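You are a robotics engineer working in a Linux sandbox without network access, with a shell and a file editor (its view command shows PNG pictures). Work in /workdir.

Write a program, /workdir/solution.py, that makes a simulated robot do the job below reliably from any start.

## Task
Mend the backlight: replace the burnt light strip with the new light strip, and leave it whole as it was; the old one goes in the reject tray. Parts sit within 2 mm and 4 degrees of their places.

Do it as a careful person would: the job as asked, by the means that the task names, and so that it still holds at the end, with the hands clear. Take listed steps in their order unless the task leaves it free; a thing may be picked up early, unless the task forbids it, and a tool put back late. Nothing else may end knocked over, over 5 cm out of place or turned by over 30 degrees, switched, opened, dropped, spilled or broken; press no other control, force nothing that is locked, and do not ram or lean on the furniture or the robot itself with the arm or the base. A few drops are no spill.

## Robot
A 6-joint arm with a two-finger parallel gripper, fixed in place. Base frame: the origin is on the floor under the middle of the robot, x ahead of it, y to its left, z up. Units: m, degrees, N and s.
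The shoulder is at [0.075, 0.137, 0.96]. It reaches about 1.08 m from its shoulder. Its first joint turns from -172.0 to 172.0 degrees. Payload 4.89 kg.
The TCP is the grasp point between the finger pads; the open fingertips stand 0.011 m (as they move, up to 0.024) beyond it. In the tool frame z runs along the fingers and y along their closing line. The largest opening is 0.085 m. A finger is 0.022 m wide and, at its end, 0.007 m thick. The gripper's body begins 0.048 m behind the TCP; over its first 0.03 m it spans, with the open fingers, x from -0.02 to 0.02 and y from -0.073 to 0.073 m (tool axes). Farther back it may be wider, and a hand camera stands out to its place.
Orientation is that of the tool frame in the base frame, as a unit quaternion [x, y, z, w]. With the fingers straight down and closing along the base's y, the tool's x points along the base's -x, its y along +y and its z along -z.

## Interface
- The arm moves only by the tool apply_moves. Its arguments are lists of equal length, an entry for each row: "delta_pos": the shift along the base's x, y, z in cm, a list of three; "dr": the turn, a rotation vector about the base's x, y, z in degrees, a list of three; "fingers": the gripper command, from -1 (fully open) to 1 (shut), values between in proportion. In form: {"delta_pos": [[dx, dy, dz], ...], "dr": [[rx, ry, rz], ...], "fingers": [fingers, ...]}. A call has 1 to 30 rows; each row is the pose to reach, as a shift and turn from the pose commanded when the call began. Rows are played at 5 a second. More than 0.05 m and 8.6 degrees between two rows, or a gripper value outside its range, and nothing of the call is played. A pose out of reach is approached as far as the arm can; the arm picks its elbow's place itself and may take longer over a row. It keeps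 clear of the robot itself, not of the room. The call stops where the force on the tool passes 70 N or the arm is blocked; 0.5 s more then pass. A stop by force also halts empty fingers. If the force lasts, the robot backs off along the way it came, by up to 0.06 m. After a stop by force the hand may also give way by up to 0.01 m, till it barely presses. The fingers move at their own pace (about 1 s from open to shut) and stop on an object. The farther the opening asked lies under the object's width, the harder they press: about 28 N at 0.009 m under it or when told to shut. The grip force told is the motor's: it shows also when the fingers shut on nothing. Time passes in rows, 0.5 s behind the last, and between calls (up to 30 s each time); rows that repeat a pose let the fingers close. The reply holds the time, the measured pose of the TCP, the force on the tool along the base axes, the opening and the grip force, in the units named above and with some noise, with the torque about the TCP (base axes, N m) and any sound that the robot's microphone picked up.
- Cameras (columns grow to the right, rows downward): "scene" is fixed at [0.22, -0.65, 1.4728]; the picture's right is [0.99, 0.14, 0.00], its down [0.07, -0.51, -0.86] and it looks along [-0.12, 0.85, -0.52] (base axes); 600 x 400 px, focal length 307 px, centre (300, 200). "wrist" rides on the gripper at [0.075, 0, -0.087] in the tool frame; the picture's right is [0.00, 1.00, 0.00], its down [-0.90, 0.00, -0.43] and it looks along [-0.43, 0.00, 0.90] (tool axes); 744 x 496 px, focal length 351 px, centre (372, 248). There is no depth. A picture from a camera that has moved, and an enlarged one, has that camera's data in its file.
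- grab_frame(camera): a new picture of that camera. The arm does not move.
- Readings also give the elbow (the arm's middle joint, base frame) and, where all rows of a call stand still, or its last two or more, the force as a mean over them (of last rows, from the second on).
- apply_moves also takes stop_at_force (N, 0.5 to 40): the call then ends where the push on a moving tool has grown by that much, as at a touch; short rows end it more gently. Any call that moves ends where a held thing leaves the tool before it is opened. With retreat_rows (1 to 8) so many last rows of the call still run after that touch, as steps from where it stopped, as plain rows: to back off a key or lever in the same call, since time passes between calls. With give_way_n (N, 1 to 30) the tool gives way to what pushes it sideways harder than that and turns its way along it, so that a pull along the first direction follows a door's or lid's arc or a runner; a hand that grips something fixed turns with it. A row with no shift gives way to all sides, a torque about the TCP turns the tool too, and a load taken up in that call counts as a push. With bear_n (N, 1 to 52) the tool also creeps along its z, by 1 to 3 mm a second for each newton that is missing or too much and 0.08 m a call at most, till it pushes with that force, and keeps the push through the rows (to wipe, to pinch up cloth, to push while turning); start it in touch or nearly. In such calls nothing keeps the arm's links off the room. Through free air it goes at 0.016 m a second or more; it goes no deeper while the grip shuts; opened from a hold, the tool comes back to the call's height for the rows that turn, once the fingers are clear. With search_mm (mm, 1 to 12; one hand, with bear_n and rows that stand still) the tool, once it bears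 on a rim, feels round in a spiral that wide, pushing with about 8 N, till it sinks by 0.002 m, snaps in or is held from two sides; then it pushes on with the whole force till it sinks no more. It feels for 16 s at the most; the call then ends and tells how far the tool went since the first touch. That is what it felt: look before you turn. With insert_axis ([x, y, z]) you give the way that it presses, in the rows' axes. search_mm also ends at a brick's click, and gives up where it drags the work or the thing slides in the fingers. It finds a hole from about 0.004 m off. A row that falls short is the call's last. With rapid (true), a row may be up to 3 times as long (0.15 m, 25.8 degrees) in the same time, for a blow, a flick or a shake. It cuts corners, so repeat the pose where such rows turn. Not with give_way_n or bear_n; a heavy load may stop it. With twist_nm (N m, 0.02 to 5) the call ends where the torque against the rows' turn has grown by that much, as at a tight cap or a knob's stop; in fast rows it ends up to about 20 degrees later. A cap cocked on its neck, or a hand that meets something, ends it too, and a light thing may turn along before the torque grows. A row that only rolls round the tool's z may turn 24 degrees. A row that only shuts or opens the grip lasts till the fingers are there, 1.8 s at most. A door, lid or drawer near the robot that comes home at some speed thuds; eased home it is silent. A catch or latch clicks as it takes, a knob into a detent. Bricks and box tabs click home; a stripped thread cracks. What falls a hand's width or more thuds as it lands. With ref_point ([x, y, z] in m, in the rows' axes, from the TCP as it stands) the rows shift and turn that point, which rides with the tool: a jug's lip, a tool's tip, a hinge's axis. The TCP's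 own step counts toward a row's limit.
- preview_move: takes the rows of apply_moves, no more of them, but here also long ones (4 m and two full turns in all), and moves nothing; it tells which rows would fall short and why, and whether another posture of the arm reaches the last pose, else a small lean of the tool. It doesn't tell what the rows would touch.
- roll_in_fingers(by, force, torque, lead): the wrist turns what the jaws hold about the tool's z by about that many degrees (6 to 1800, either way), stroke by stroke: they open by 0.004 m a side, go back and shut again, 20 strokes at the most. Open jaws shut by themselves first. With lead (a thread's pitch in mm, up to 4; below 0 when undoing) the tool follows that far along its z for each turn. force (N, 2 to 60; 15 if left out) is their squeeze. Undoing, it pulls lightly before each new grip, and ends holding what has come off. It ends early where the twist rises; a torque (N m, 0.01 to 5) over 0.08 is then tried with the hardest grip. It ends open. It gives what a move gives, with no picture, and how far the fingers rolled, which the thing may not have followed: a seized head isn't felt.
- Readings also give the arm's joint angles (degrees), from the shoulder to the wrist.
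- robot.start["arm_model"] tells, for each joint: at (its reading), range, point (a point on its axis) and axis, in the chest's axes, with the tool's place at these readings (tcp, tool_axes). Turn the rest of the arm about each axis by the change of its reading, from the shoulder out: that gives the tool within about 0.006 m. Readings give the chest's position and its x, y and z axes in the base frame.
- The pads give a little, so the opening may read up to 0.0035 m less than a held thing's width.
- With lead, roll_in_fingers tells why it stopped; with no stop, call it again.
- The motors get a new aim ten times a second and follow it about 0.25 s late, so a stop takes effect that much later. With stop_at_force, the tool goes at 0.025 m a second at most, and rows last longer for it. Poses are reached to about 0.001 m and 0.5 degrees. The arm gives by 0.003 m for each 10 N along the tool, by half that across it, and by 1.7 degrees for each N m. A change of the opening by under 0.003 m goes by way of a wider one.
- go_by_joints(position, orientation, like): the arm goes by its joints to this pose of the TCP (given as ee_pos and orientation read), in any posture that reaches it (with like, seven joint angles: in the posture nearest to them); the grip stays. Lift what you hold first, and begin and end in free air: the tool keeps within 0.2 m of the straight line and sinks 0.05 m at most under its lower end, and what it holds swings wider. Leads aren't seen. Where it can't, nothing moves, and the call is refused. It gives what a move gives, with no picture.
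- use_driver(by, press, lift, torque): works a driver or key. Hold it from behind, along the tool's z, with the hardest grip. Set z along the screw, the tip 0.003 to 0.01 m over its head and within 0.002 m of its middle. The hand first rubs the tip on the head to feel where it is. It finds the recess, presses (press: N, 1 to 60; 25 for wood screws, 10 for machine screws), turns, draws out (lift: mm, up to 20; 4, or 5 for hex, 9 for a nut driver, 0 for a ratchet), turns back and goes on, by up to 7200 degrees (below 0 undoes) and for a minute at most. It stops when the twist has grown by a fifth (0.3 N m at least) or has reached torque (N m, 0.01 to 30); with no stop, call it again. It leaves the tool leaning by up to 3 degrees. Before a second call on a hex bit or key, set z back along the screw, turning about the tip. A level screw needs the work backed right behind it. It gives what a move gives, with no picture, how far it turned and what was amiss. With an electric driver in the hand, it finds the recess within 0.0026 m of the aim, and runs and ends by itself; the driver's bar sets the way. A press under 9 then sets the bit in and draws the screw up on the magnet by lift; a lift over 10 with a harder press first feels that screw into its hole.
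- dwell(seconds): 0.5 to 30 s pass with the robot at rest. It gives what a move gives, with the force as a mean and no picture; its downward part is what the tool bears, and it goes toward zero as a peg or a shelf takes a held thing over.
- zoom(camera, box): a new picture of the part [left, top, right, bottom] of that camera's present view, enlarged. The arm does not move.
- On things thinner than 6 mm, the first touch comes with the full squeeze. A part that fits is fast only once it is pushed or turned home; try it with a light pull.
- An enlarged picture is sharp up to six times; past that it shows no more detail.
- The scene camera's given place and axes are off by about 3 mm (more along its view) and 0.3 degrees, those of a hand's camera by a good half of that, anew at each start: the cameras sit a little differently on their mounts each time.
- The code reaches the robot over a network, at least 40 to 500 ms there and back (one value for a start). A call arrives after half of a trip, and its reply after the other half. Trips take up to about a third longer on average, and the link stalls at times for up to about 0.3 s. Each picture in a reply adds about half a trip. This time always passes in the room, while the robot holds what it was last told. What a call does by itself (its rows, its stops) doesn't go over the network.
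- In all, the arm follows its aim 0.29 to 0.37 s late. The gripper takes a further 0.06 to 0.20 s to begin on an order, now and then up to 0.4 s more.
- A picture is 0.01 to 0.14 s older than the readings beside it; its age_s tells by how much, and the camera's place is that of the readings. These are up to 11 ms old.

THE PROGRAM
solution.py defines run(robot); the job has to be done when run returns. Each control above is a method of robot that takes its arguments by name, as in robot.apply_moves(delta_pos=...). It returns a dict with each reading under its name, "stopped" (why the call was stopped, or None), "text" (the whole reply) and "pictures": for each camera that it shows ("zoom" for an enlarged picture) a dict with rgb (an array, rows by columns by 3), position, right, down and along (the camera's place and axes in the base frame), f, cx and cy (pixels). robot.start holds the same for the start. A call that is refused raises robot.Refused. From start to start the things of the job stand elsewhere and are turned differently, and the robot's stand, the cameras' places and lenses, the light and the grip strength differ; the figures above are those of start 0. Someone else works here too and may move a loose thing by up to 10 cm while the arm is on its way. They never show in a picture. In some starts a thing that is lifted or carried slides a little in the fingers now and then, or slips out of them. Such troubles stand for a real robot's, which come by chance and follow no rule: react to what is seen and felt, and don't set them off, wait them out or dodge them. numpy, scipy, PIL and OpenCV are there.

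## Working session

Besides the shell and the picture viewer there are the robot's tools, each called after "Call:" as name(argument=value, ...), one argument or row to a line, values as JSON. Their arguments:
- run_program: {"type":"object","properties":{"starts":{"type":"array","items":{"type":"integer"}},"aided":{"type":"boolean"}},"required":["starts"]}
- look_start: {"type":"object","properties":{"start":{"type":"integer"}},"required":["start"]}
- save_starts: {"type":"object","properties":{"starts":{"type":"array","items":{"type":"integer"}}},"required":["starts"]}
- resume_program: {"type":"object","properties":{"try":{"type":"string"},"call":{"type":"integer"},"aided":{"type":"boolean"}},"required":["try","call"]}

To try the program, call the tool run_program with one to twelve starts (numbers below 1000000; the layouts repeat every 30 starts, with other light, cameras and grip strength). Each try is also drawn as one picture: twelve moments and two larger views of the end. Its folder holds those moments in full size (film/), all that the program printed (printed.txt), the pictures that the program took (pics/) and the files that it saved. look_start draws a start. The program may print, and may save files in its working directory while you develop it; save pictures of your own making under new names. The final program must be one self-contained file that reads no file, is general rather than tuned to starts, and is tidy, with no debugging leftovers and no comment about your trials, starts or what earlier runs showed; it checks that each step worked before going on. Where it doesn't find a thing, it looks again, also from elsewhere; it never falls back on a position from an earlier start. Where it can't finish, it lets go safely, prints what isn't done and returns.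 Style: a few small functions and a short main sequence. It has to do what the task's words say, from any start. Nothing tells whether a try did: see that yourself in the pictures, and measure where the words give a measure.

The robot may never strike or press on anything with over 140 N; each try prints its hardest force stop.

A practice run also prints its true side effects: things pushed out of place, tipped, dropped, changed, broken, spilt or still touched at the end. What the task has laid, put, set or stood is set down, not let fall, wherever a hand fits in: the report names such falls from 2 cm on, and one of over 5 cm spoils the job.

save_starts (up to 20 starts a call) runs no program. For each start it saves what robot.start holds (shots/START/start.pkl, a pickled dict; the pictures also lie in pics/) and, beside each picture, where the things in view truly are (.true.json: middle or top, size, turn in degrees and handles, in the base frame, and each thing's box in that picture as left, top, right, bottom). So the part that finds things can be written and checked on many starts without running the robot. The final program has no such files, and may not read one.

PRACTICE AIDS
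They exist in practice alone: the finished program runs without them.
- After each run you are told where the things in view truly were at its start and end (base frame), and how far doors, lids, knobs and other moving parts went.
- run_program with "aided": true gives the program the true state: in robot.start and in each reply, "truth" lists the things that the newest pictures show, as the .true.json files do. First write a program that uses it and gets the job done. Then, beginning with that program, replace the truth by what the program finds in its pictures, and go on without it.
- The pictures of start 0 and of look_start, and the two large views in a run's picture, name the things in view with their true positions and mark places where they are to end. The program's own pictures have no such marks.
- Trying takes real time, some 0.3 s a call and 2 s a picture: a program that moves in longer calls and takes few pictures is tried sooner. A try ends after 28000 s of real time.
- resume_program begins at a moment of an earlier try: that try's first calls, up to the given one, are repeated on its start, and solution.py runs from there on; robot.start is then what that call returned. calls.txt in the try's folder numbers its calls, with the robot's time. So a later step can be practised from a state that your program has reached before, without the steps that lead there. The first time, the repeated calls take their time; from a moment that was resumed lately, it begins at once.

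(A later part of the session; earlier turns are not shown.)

```bash
cd /workdir && sed -n 400,760p solution.py; cat dev/pins.py
```

```text
            self.aim = self.pose
            if stopped or self.opening < FULL_OPENING:
                raise Trouble(f"a move was {stopped or 'out of reach'}")
            return False
        if rest and self.opening == FULL_OPENING and not sits_at(self.pose, self.aim, 0.004, 1.2):
            self.aim = self.pose
        return rows + rest <= 30 or self.move(goal, pace, touch, rest)

    def travel(self, goal, z=None, pace=0.03):
        """Goes over to `goal` no lower than `z`, turning the way that the wrist can."""
        z = max(self.safe_z if z is None else z, goal.place[2])
        if self.aim.place[2] < z - 0.003:
            self.move(self.aim.raised(z - self.aim.place[2]), pace, rest=0)
        twist = wrist_twist(goal) - wrist_twist(self.aim)
        if abs(twist) > 130:
            self.move(self.aim.moved([0 * UP, -twist / 2 * UP]), pace, rest=0)
        if goal.place[2] < z - 0.003:
            self.move(goal.raised(z - goal.place[2]), pace, rest=0)
        self.move(goal, pace)

    def lower(self, goal):
        """Comes down to `goal`, at last slowly, or onto what is in the way. Tells how far short it stopped."""
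        if self.move(goal.raised(0.006), 0.005, 2.5, rest=0) and self.move(goal, 0.001, 2.5):
            return 0.0
        return self.pose.place[2] - goal.place[2]

    def settle(self, goal):
        """Comes down to `goal` again and again till the sticky joints leave the tool right over it."""
        for _ in range(6):
            self.move(goal.raised(0.004), 0.002, rest=0)
            self.move(goal, 0.001)
            self.aim.place += 0.4 * (self.pose.place - self.aim.place)
            if length((self.pose.place - goal.place)[:2]) < 0.0005:
                break

    def set_fingers(self, opening):
        self.opening = opening
        self.move(self.aim, rest=5)

    def grip(self, goals, width):
        """Grips at the first of the goals where the fingers find room, and gives that goal."""
        self.opening = width + 0.011
        for goal in goals:
            self.travel(goal.raised(0.03), None if length((goal.place - self.aim.place)[:2]) > 0.01 else 0)
            self.set_fingers(self.opening)
            short = self.lower(goal)
            if short < 0.0055:
                if short:
                    self.move(self.aim.raised(0.0005), 0.001)
                self.set_fingers(0.0)
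                self.taken_at = self.pose
                self.check_grip(width)
                return goal
        raise Trouble("the fingers find no room")

    def check_grip(self, width):
        if abs(self.reply["width"] - width) > 0.003:
            raise Trouble("the part is not in the fingers as it should be")

    def let_go(self):
        self.taken_at = None
        self.set_fingers(max(self.reply["width"], PIN_WIDTH) + 0.011)
        self.move(self.aim.raised(0.012), 0.003, rest=0)
        self.move(self.aim.raised(max(0.0, self.safe_z - self.aim.place[2])), 0.015)

    def empty(self):
        """Puts what the fingers still hold back where they took it."""
        if self.taken_at is not None:
            if self.reply["width"] > 0.003:
                if length((self.taken_at.place - self.aim.place)[:2]) > 0.003:
                    self.travel(self.taken_at.raised(0.02), pace=0.015)
                self.move(self.taken_at, 0.002, 2.5)
            self.let_go()


def above(thing, height, back=0.0):
    """The tool pointing down over a thing, the camera towards the thing's x."""
    return at(*thing.place, yaw=thing.heading) * at(-back, 0, height, roll=180)


def handy(thing, limit=130):
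    """The thing's frame, turned half round where the wrist could not follow it."""
    return thing * at(yaw=180 * (abs(wrist_twist(thing)) > limit))


def hover(hand, thing, height, lean=0):
    """Brings the camera to that height, with the thing in the part of its view that the fingers leave free."""
    hand.opening = FULL_OPENING
    stand = at(*thing.place, yaw=handy(thing, 110).heading, roll=lean)
    hand.travel(stand * at(0.25 * height - 0.075, 0, height - 0.087, roll=180))


def survey(hand, thing, height, lean=0):
    hover(hand, thing, height, lean)
    return hand.look()


# ---------------------------------------------------------------- finding things

def places_around(panel, *first):
    """Where to aim the camera in a search: the places given, then the panel and the bench around it."""
    return [*first, *(panel * at(x, y, yaw=yaw) for x, y, yaw in SEARCH_PLACES)]


def find_panel(hand):
    """Swings the hand camera over the bench, first where the scene camera shows the reject tray."""
    start, scene = hand.aim.raised(max(0, BENCH_GUESS + 0.35 - hand.aim.place[2])), hand.reply["pictures"]["scene"]
    tray, _ = spot_tray(View(scene, Pose(), camera_pose(scene)), np.r_[start.place[:2], BENCH_GUESS])
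    towards = bearing((tray or start).place) - bearing(start.place)
    for swing, turn in itertools.product((0, 25, -25), (0, 45, -45, 90)):
        hand.move(at(yaw=towards + swing) * start * at(yaw=-turn, pitch=-15))
        for guess in spot_panel(hand.look(), BENCH_GUESS - BENCH_Z):
            with contextlib.suppress(Trouble):
                return measure_panel(hand, fit_panel(hand.look(guess.place, 0.3), guess, 5)[0])
    raise Trouble("the panel was not found")


def measure_panel(hand, panel):
    hand.safe_z, sightings = panel.place[2] + TRAVEL_Z, []
    for x, yaw, lean in ((0, 90, 25), (0.05, 180, 0), (0, 90, -25), (-0.07, 0, 0), (0.07, 0, 0)):
        panel, sighting = fit_panel(survey(hand, panel * at(x, yaw=yaw), 0.22 if lean else 0.18, lean), panel, 3)
        sightings.append(sighting)
    panel, hand.mount = calibrate(panel, hand.mount, sightings)
    return panel


def follow_panel(hand, panel):
    """Where the panel lies now: it is loose on the bench."""
    for place in places_around(panel, panel * at(yaw=90)):
        view = survey(hand, place, 0.22)
        for guess in spot_panel(view, panel.place[2]):
            with contextlib.suppress(Trouble):
                found, _ = fit_panel(view, guess, 4, ON_BENCH)
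                if length(found.place - place.place) > 0.02:
                    found, _ = fit_panel(survey(hand, found * at(yaw=90), 0.22), found, 4, ON_BENCH)
                return found
    raise Trouble("the panel was not found again")


def measure_strip(hand, strip, burnt):
    """The strip's exact pose, from across it and from along it."""
    sightings = []
    for yaw, least in ((90, 4), (0, 2)):
        view = survey(hand, strip * at(yaw=yaw), 0.19)
        sighting = strip_sighting(view, strip, strip_marks(view, strip([0, 0, DOT_Z]), 0.14, burnt), 0.012)
        if len(sighting[1]) < least:
            raise Trouble("the strip is not where it was expected")
        sightings.append(sighting)
        strip, misses = fit(strip, sightings, [0.02, 0.02, 0.02, 10, 5, 0])
    if np.median(misses) > 2.5 or not shows_strip(sightings[0][0], strip, burnt):
        raise Trouble("the views of the strip do not agree")
    return strip


def find_strip(hand, panel, burnt, *first):
    for place in places_around(panel, *first):
        for strip in spot_strips(survey(hand, place, 0.3), place.place, 0.32, burnt):
            if not any(sits_at(strip, panel * at(0, row), 0.012, 6) for row in OUTER_ROWS):
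                with contextlib.suppress(Trouble):
                    return measure_strip(hand, strip, burnt)
                break
    raise Trouble(f"the {'burnt' if burnt else 'new'} strip was not found")


def find_tray(hand, panel):
    """The middle of the reject tray's floor."""
    for place in places_around(panel, panel * at(-0.3)):
        for _ in range(3):
            tray, whole = spot_tray(survey(hand, place, 0.3), np.r_[place.place[:2], panel.place[2] + BENCH_Z + TRAY_RIM])
            if tray is None:
                break
            if whole and length((tray.place - place.place)[:2]) < 0.08:
                return tray.raised(TRAY_FLOOR - TRAY_RIM)
            place = tray * at(yaw=90)
    raise Trouble("the reject tray was not found")


def measure_pin(hand, pin):
    """The pose of an upright pin near a guess, seen from right above and at a slant; None if there is none."""
    hand.opening, views = 0.03, []
    for back in (0.075, 0.0):
        hand.travel(above(pin, 0.055, back), z=None if back else 0)
        views.append(hand.look(pin([0, 0, 0.008]), 0.04))
    pin, share = fit_pin(views, pin, [0.003, 0.003, 0.005, 0, 10, 10])
    return pin if share > 0.6 else None


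def held_strip(view, held):
    """Where the new strip really sits in the fingers."""
    strip = view.tool * held
    sighting = strip_sighting(view, strip, strip_marks(view, strip([0, 0, DOT_Z]), 0.14, False), 0.015)
    return view.tool.inv() * fit(strip, [sighting], [0.003, 0.0005, 0.002, 2, 2, 5])[0]


def held_pin(hand, held, slack):
    """Where the pin really sits in the fingers."""
    pin = hand.pose * held
    pin, share = fit_pin([hand.look(pin([0, 0, 0.008]), 0.03)], pin, slack, True)
    return hand.pose.inv() * pin if share > 0.6 else held


# ---------------------------------------------------------------- handling things

def strip_grips(panel, strip):
    """Tool poses and a width to take a strip by: its edges or, where the panel's wall leaves no room, its middle lens."""
    place = panel.inv()(strip.place)
    if place[2] < FLOOR_Z and (abs(place[:2]) - PANEL_HALF).max() < 0.045:
        return [handy(strip * at(yaw=90)) * at(0, 0, LENS_GRIP, roll=180)], LENS_WIDTH
    return [handy(strip) * at(x, 0, STRIP_GRIP, roll=180) for x in STRIP_HOLDS], STRIP_WIDTH


def carry_strip(hand, panel, strip, goal):
    """Picks the strip up and holds it over the goal. Gives its pose in the fingers."""
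    tools, width = strip_grips(panel, strip)
    tool = hand.grip(tools, width)
    held = Pose(hand.pose.inv()(strip.place) * [1, 0, 1], (tool.inv() * strip).turn)
    if not hand.move(hand.aim.raised(0.012), 0.002, 15, rest=0):
        raise Trouble("the strip is held fast")
    z, over = panel.place[2] + STRIP_CARRY_Z, goal * held.inv()
    hand.move(above(hand.aim, max(0.0, z - hand.aim.place[2])), 0.008, rest=0)
    hand.travel(over.raised(z - over.place[2]), z, 0.015)
    hand.check_grip(width)
    return held


def lay_strip(hand, held, goal):
    hand.lower((goal * held.inv()).raised(-0.005))
    hand.let_go()


def unsnap_pin(hand, seat):
    """Pulls a pin out of its catch and leaves it standing loose in its hole."""
    for _ in range(3):
        pin = measure_pin(hand, seat.raised(0.0025))
        if not pin:
            raise Trouble("a pin is missing")
        if pin.place[2] - seat.place[2] > 0.0028:
            return
        hand.grip([above(pin, PIN_GRIP)], PIN_WIDTH)
        gripped = hand.aim
        hand.move(gripped.raised(0.011), 0.001)
        hand.move(gripped.raised(0.003), 0.001)
        hand.let_go()
    raise Trouble("a pin does not come loose")


def carry_pin(hand, panel, pin, goal):
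    """Picks the pin up and holds it over the goal. Gives its pose in the fingers."""
    hand.grip([above(pin, PIN_GRIP)], PIN_WIDTH)
    held = at(*hand.pose.inv()(pin.place) * [1, 0, 1], roll=180)
    hand.move(hand.aim.raised(0.014), 0.001, rest=0)
    hand.travel(above(goal, PIN_CARRY_Z), panel.place[2] + PIN_CARRY_Z, 0.015)
    hand.check_grip(PIN_WIDTH)
    return held


def press_pin(hand, held, seat):
    """Feels for the hole with the held pin and presses it home."""
    slack = [0, 0, 0.003, 0, 10, 0]
    for x, y in ((0, 0), (0, 0), (1, 0), (-1, 0), (0, 1), (0, -1), (2, 0), (-2, 0)):
        hand.move((seat * held.inv()).raised(0.017), 0.005)
        held = held_pin(hand, held, slack)
        goal = seat * at(x * 0.0012, y * 0.0012) * held.inv()
        hand.settle(goal.raised(0.0105))
        hand.move(goal.raised(-0.006), 0.001, 2)
        touch = hand.pose.place[2]
        hand.move(goal.raised(-0.007), 0.001, 13)
        if "snap" in hand.reply.get("heard", "") or touch - hand.pose.place[2] > 0.0035:
            return hand.let_go()
        held.place[2], slack = touch - seat.place[2] - PIN_STEM, [0.003, 0, 0, 0, 10, 0]
    raise Trouble("a pin does not go into its hole")


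# ---------------------------------------------------------------- the job
# Each step looks first: it returns True if its work is done, and else does it.

def take_out_burnt_strip(hand, panel):
    strip, parking = find_strip(hand, panel, True), panel * at(*PARKING)
    if sits_at(strip, parking, 0.008, 4):
        return True
    if sits_at(strip, panel, 0.006, 4):
        for hole in HOLES:
            unsnap_pin(hand, panel * at(hole))
    lay_strip(hand, carry_strip(hand, panel, strip, parking), parking)


def lay_in_new_strip(hand, panel):
    strip = find_strip(hand, panel, False)
    if sits_at(strip, panel, 0.0014, 0.7):
        return True
    held = carry_strip(hand, panel, strip, panel)
    view = hand.look()
    lay_strip(hand, held_strip(view, held), fit_panel(view, panel, 3, NUDGED)[0])


def fasten(hole, hand, panel):
    pin = measure_pin(hand, panel * at(hole, 0, 0.001))
    if pin and sits_at(pin, panel * at(hole), 0.0016, 2.5):
        return True
    pin = pin or measure_pin(hand, find_strip(hand, panel, True) * at(hole))
    if not pin:
        raise Trouble("a pin is missing")
    held = carry_pin(hand, panel, pin, panel * at(hole))
    press_pin(hand, held, fit_panel(hand.look(), panel, 3, NUDGED)[0] * at(hole))


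def discard_burnt_strip(hand, panel):
    tray = handy(find_tray(hand, panel), 90).raised(STRIP_THICKNESS)
    strip = find_strip(hand, panel, True, tray * at(yaw=90))
    if (abs(tray.inv()(strip(lens_points(height=0)))) < (0.13, 0.035, 0.008)).all():
        return True
    lay_strip(hand, carry_strip(hand, panel, handy(strip), tray), tray)


def achieve(step, hand, panel):
    """Repeats a step till it is seen to be done. Gives the panel's newest pose."""
    for _ in range(TRIES):
        try:
            hand.empty()
            panel = follow_panel(hand, panel)
            if step(hand, panel):
                return panel
        except Trouble as trouble:
            print(f"Looking again: {trouble}.")
    raise Trouble(f"no success in {TRIES} tries")


def run(robot):
    hand = Hand(robot)
    steps = {"take the burnt strip out": take_out_burnt_strip,
             "lay the new strip in": lay_in_new_strip,
             "press the first pin in": functools.partial(fasten, HOLES[0]),
             "press the second pin in": functools.partial(fasten, HOLES[1]),
             "put the burnt strip in the reject tray": discard_burnt_strip}
    try:
        panel = find_panel(hand)
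        for name in list(steps):
            panel = achieve(steps[name], hand, panel)
            del steps[name]
        print("The backlight is mended.")
    except Trouble as trouble:
        print(f"Stopped: {trouble}. Not done: {'; '.join(steps)}.")
    with contextlib.suppress(Trouble):
        hand.empty()
        hand.move(hand.aim.raised(0.08))
exec(open('/workdir/dev/rp.py').read())
ims=[]
for r in sorted(glob.glob(f'/workdir/runs/{sys.argv[1]}_*')):
    fs=sorted(glob.glob(r+'/pics/*zoom.png'),key=lambda f:int(f.split('/')[-1].split('_')[0]))
    P=[np.array(json.load(open(f[:-4]+'.json'))['position']) for f in fs]
    other=[f for f,p in zip(fs,P) if abs(length(p-P[-1])-0.165)<0.006 and abs(p[2]-P[-1][2])<0.004][-1]
    for f in (other,fs[-1]):
        im=np.array(Image.open(f).convert('RGB')); cv2.putText(im,r.split('start')[1],(10,60),0,2,(255,255,0),4); ims.append(im)
sheet(ims,6,250)
```

```bash
cd /workdir && python3 dev/pins.py 034 && cp /tmp/a.png /tmp/p34.png && python3 dev/pins.py 035 && cp /tmp/a.png /tmp/p35.png && ls runs/035_start903271/pics/*.png | xargs -n1 basename | tr '\n' ' '; cat mont.py
```

```text
000_scene.png 000_wrist.png 002_wrist.png 003_zoom.png 006_wrist.png 008_wrist.png 012_wrist.png 015_wrist.png 017_wrist.png 021_wrist.png 024_wrist.png 027_wrist.png 029_wrist.png 033_zoom.png 035_zoom.png 053_zoom.png 055_zoom.png 060_zoom.png 062_zoom.png 080_zoom.png 082_zoom.png 104_wrist.png 108_wrist.png 110_wrist.png 113_wrist.png 116_wrist.png 119_wrist.png 122_wrist.png 124_wrist.png 142_wrist.png 145_wrist.png 147_wrist.png 150_wrist.png 161_wrist.png 169_wrist.png 173_wrist.png 175_wrist.png 177_wrist.png 180_wrist.png 184_zoom.png 186_zoom.png 189_wrist.png 192_wrist.png 194_wrist.png 197_zoom.png 199_zoom.png 210_wrist.png 213_zoom.png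 230_wrist.png 234_zoom.png 236_zoom.png 239_wrist.png 242_zoom.png 244_zoom.png 248_wrist.png 250_wrist.png 252_wrist.png 255_zoom.png 257_zoom.png 267_wrist.png 269_zoom.png 282_wrist.png 286_zoom.png 288_zoom.png 291_wrist.png 294_wrist.png 296_wrist.png 299_wrist.png 302_wrist.png 304_wrist.png 321_wrist.png 324_wrist.png 326_wrist.png 329_wrist.png 334_wrist.png import sys
from PIL import Image, ImageDraw
out=sys.argv[1]; cols=int(sys.argv[2]); w=int(sys.argv[3]); fs=sys.argv[4:]
h=w*2//3
M=Image.new('RGB',(w*cols,h*((len(fs)+cols-1)//cols)))
for i,f in enumerate(fs):
    im=Image.open(f).convert('RGB'); im.thumbnail((w,h)) if im.width>w or im.height>h else None
    ImageDraw.Draw(im).text((3,3),'/'.join(f.split('/')[-3::2]),fill=(255,255,0))
    M.paste(im,(i%cols*w,i//cols*h))
M.save(out)
```

View /tmp/p34.png

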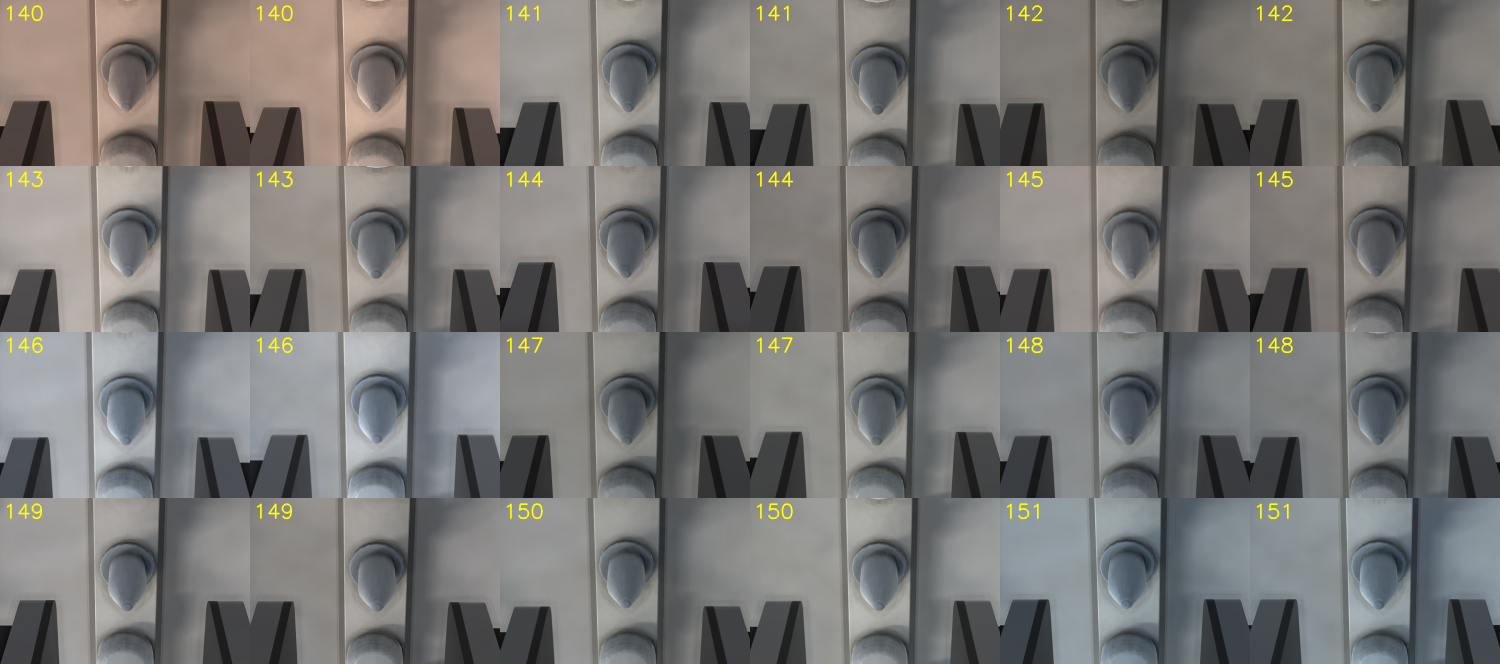

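View /tmp/p35.png

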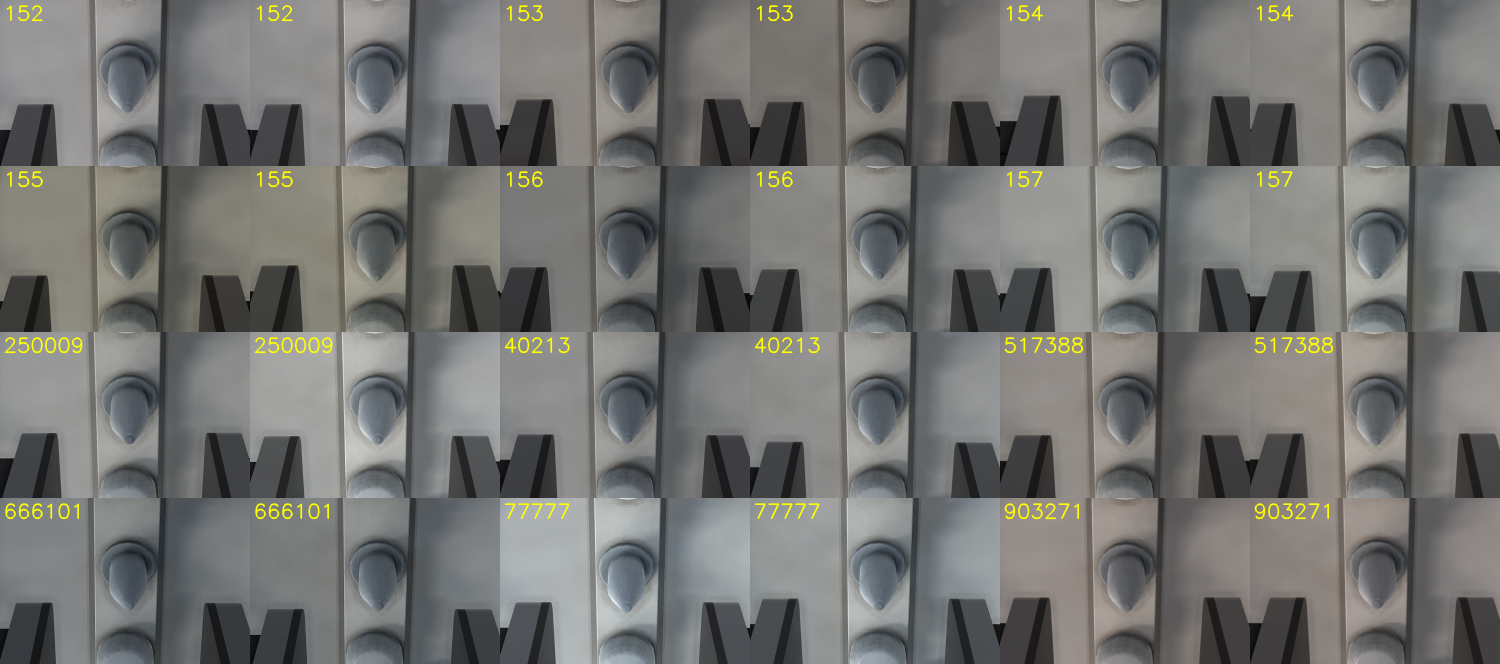

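```bash
cd /workdir && P=runs/035_start903271/pics && python3 mont.py /tmp/slip.png 3 600 $P/119_wrist.png $P/122_wrist.png $P/124_wrist.png $P/142_wrist.png $P/145_wrist.png $P/147_wrist.png $P/150_wrist.png $P/161_wrist.png $P/169_wrist.png; for r in runs/033_* runs/034_* runs/035_*; do echo "$r: $(tr '\n' '|' < $r/printed.txt)"; done
```

```text
runs/033_start128: The backlight is mended.|
runs/033_start129: The backlight is mended.|
runs/033_start130: The backlight is mended.|
runs/033_start131: The backlight is mended.|
runs/033_start132: The backlight is mended.|
runs/033_start133: The backlight is mended.|
runs/033_start134: The backlight is mended.|
runs/033_start135: The backlight is mended.|
runs/033_start136: The backlight is mended.|
runs/033_start137: The backlight is mended.|
runs/033_start138: The backlight is mended.|
runs/033_start139: The backlight is mended.|
runs/034_start140: The backlight is mended.|
runs/034_start141: The backlight is mended.|
runs/034_start142: The backlight is mended.|
runs/034_start143: The backlight is mended.|
runs/034_start144: The backlight is mended.|
runs/034_start145: The backlight is mended.|
runs/034_start146: The backlight is mended.|
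runs/034_start147: The backlight is mended.|
runs/034_start148: The backlight is mended.|
runs/034_start149: The backlight is mended.|
runs/034_start150: The backlight is mended.|
runs/034_start151: The backlight is mended.|
runs/035_start152: The backlight is mended.|
runs/035_start153: The backlight is mended.|
runs/035_start154: The backlight is mended.|
runs/035_start155: The backlight is mended.|
runs/035_start156: The backlight is mended.|
runs/035_start157: The backlight is mended.|
runs/035_start250009: The backlight is mended.|
runs/035_start40213: The backlight is mended.|
runs/035_start517388: The backlight is mended.|
runs/035_start666101: The backlight is mended.|
runs/035_start77777: The backlight is mended.|
runs/035_start903271: Looking again: a move was stopped in row 8: the held thing left the tool; the commanded pose is now the measured one.|The backlight is mended.|
```

View /tmp/slip.png

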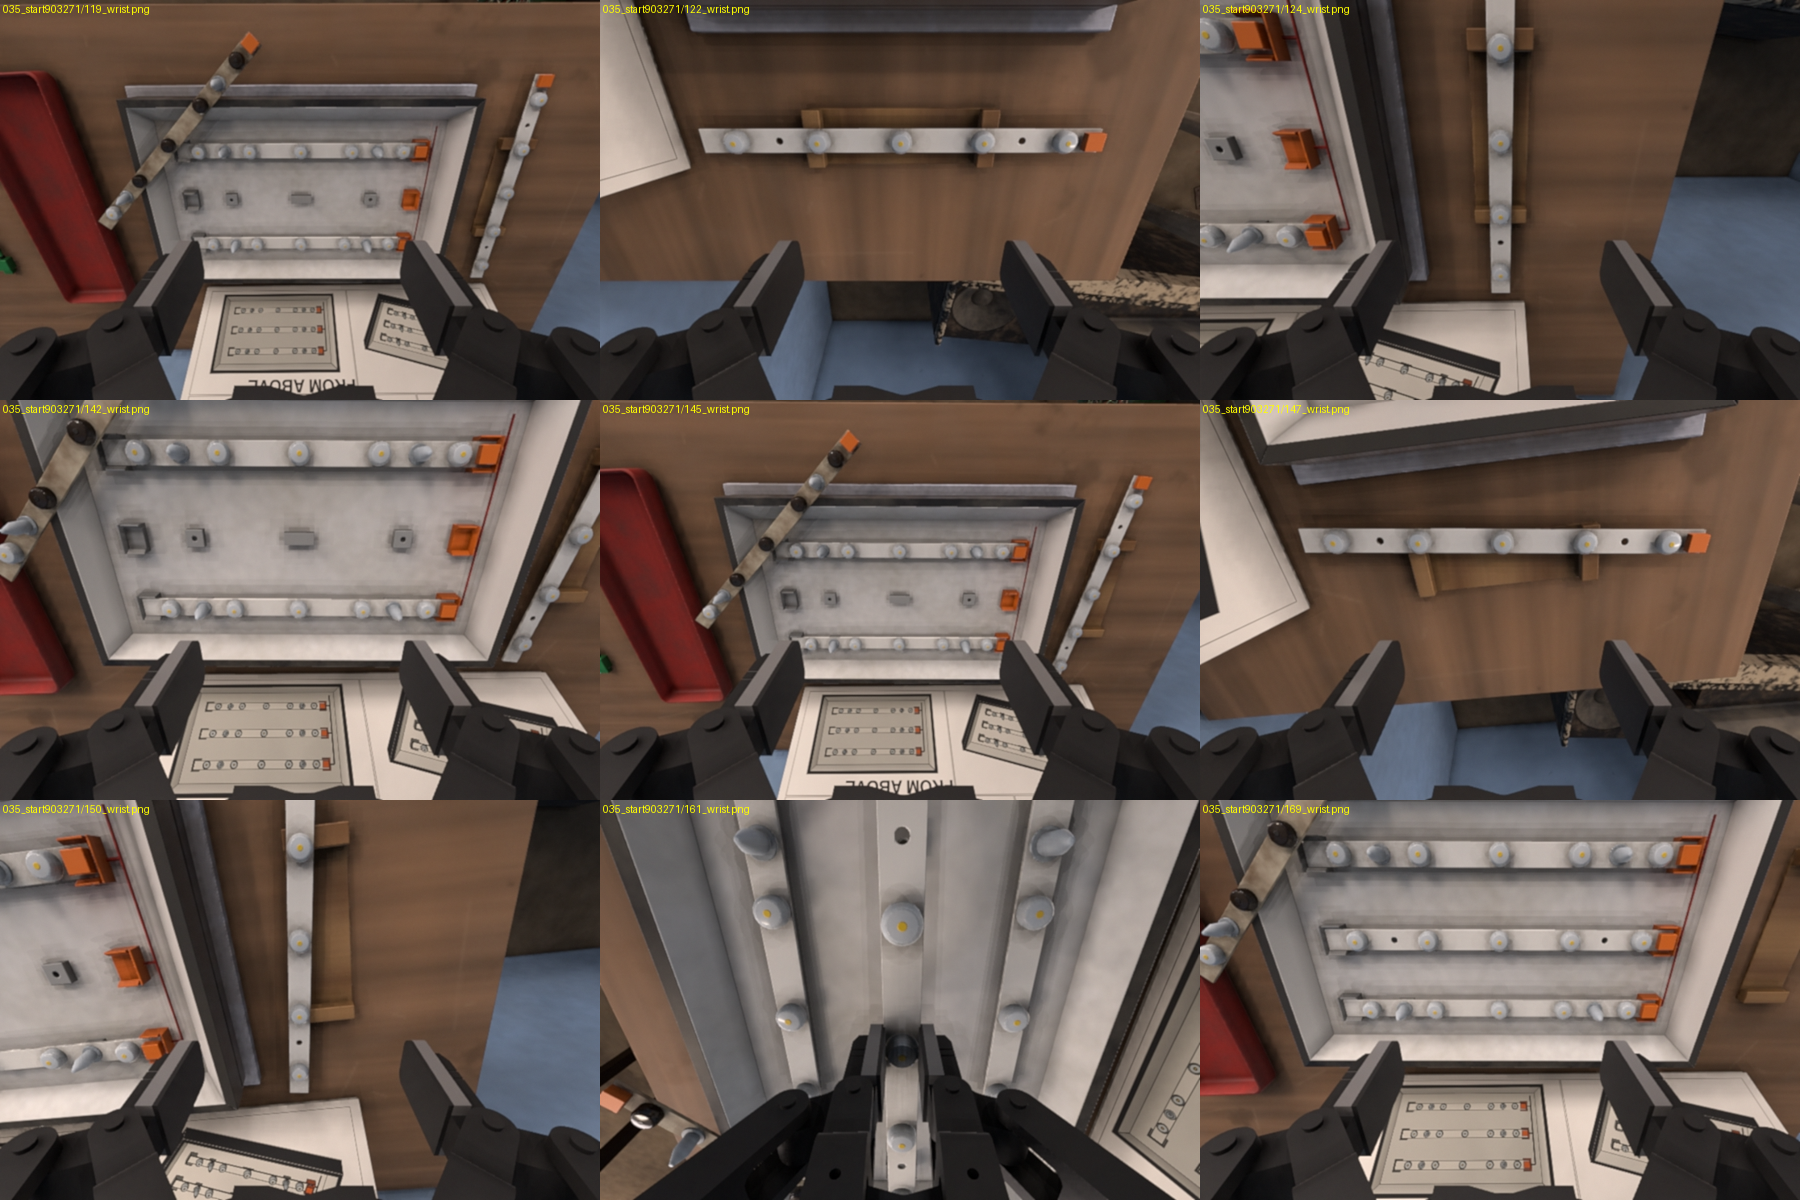

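View /workdir/runs/035_start903271/film.png

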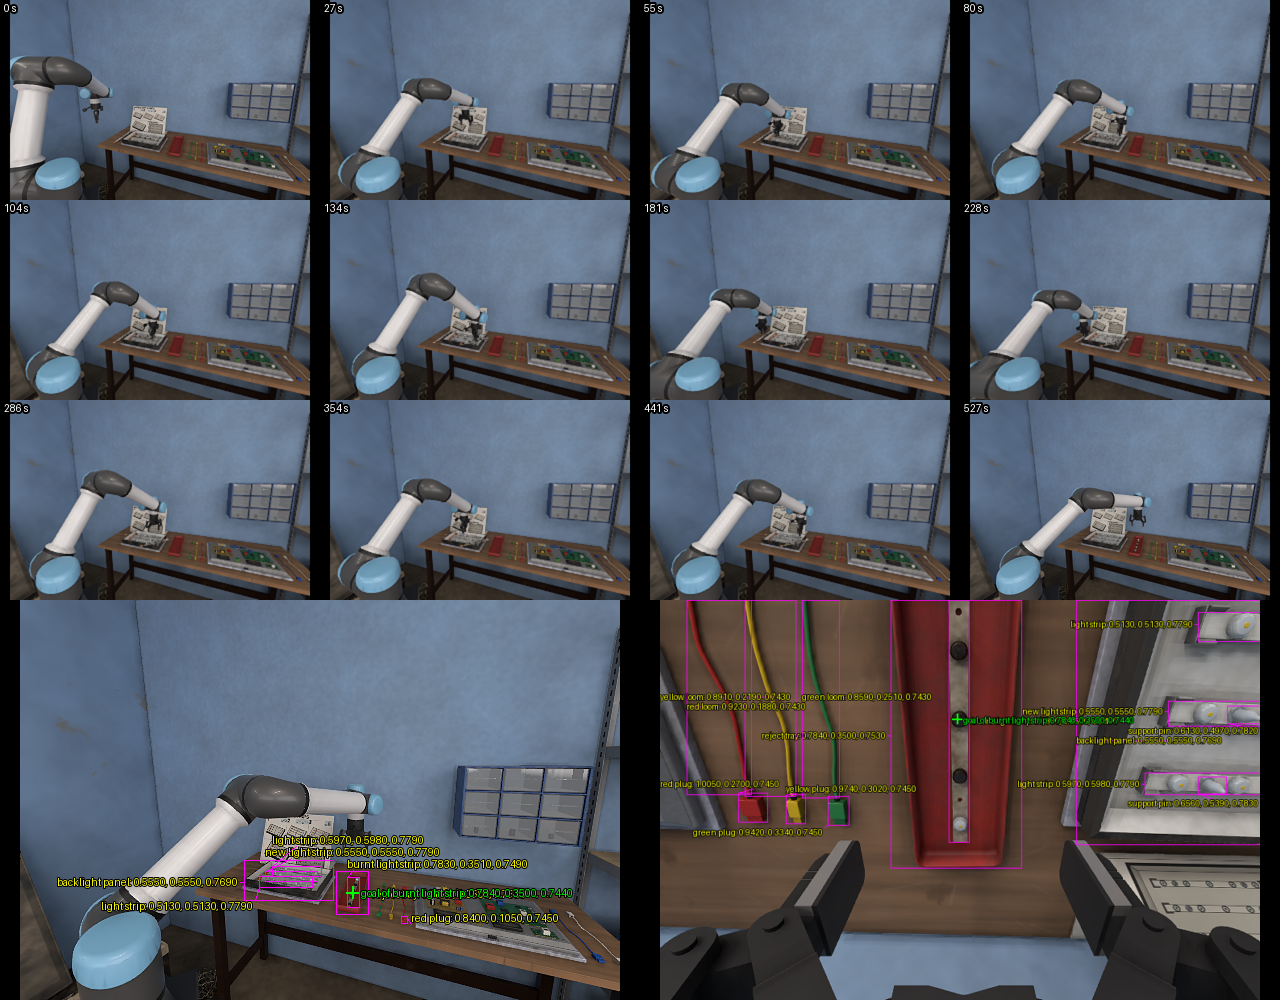

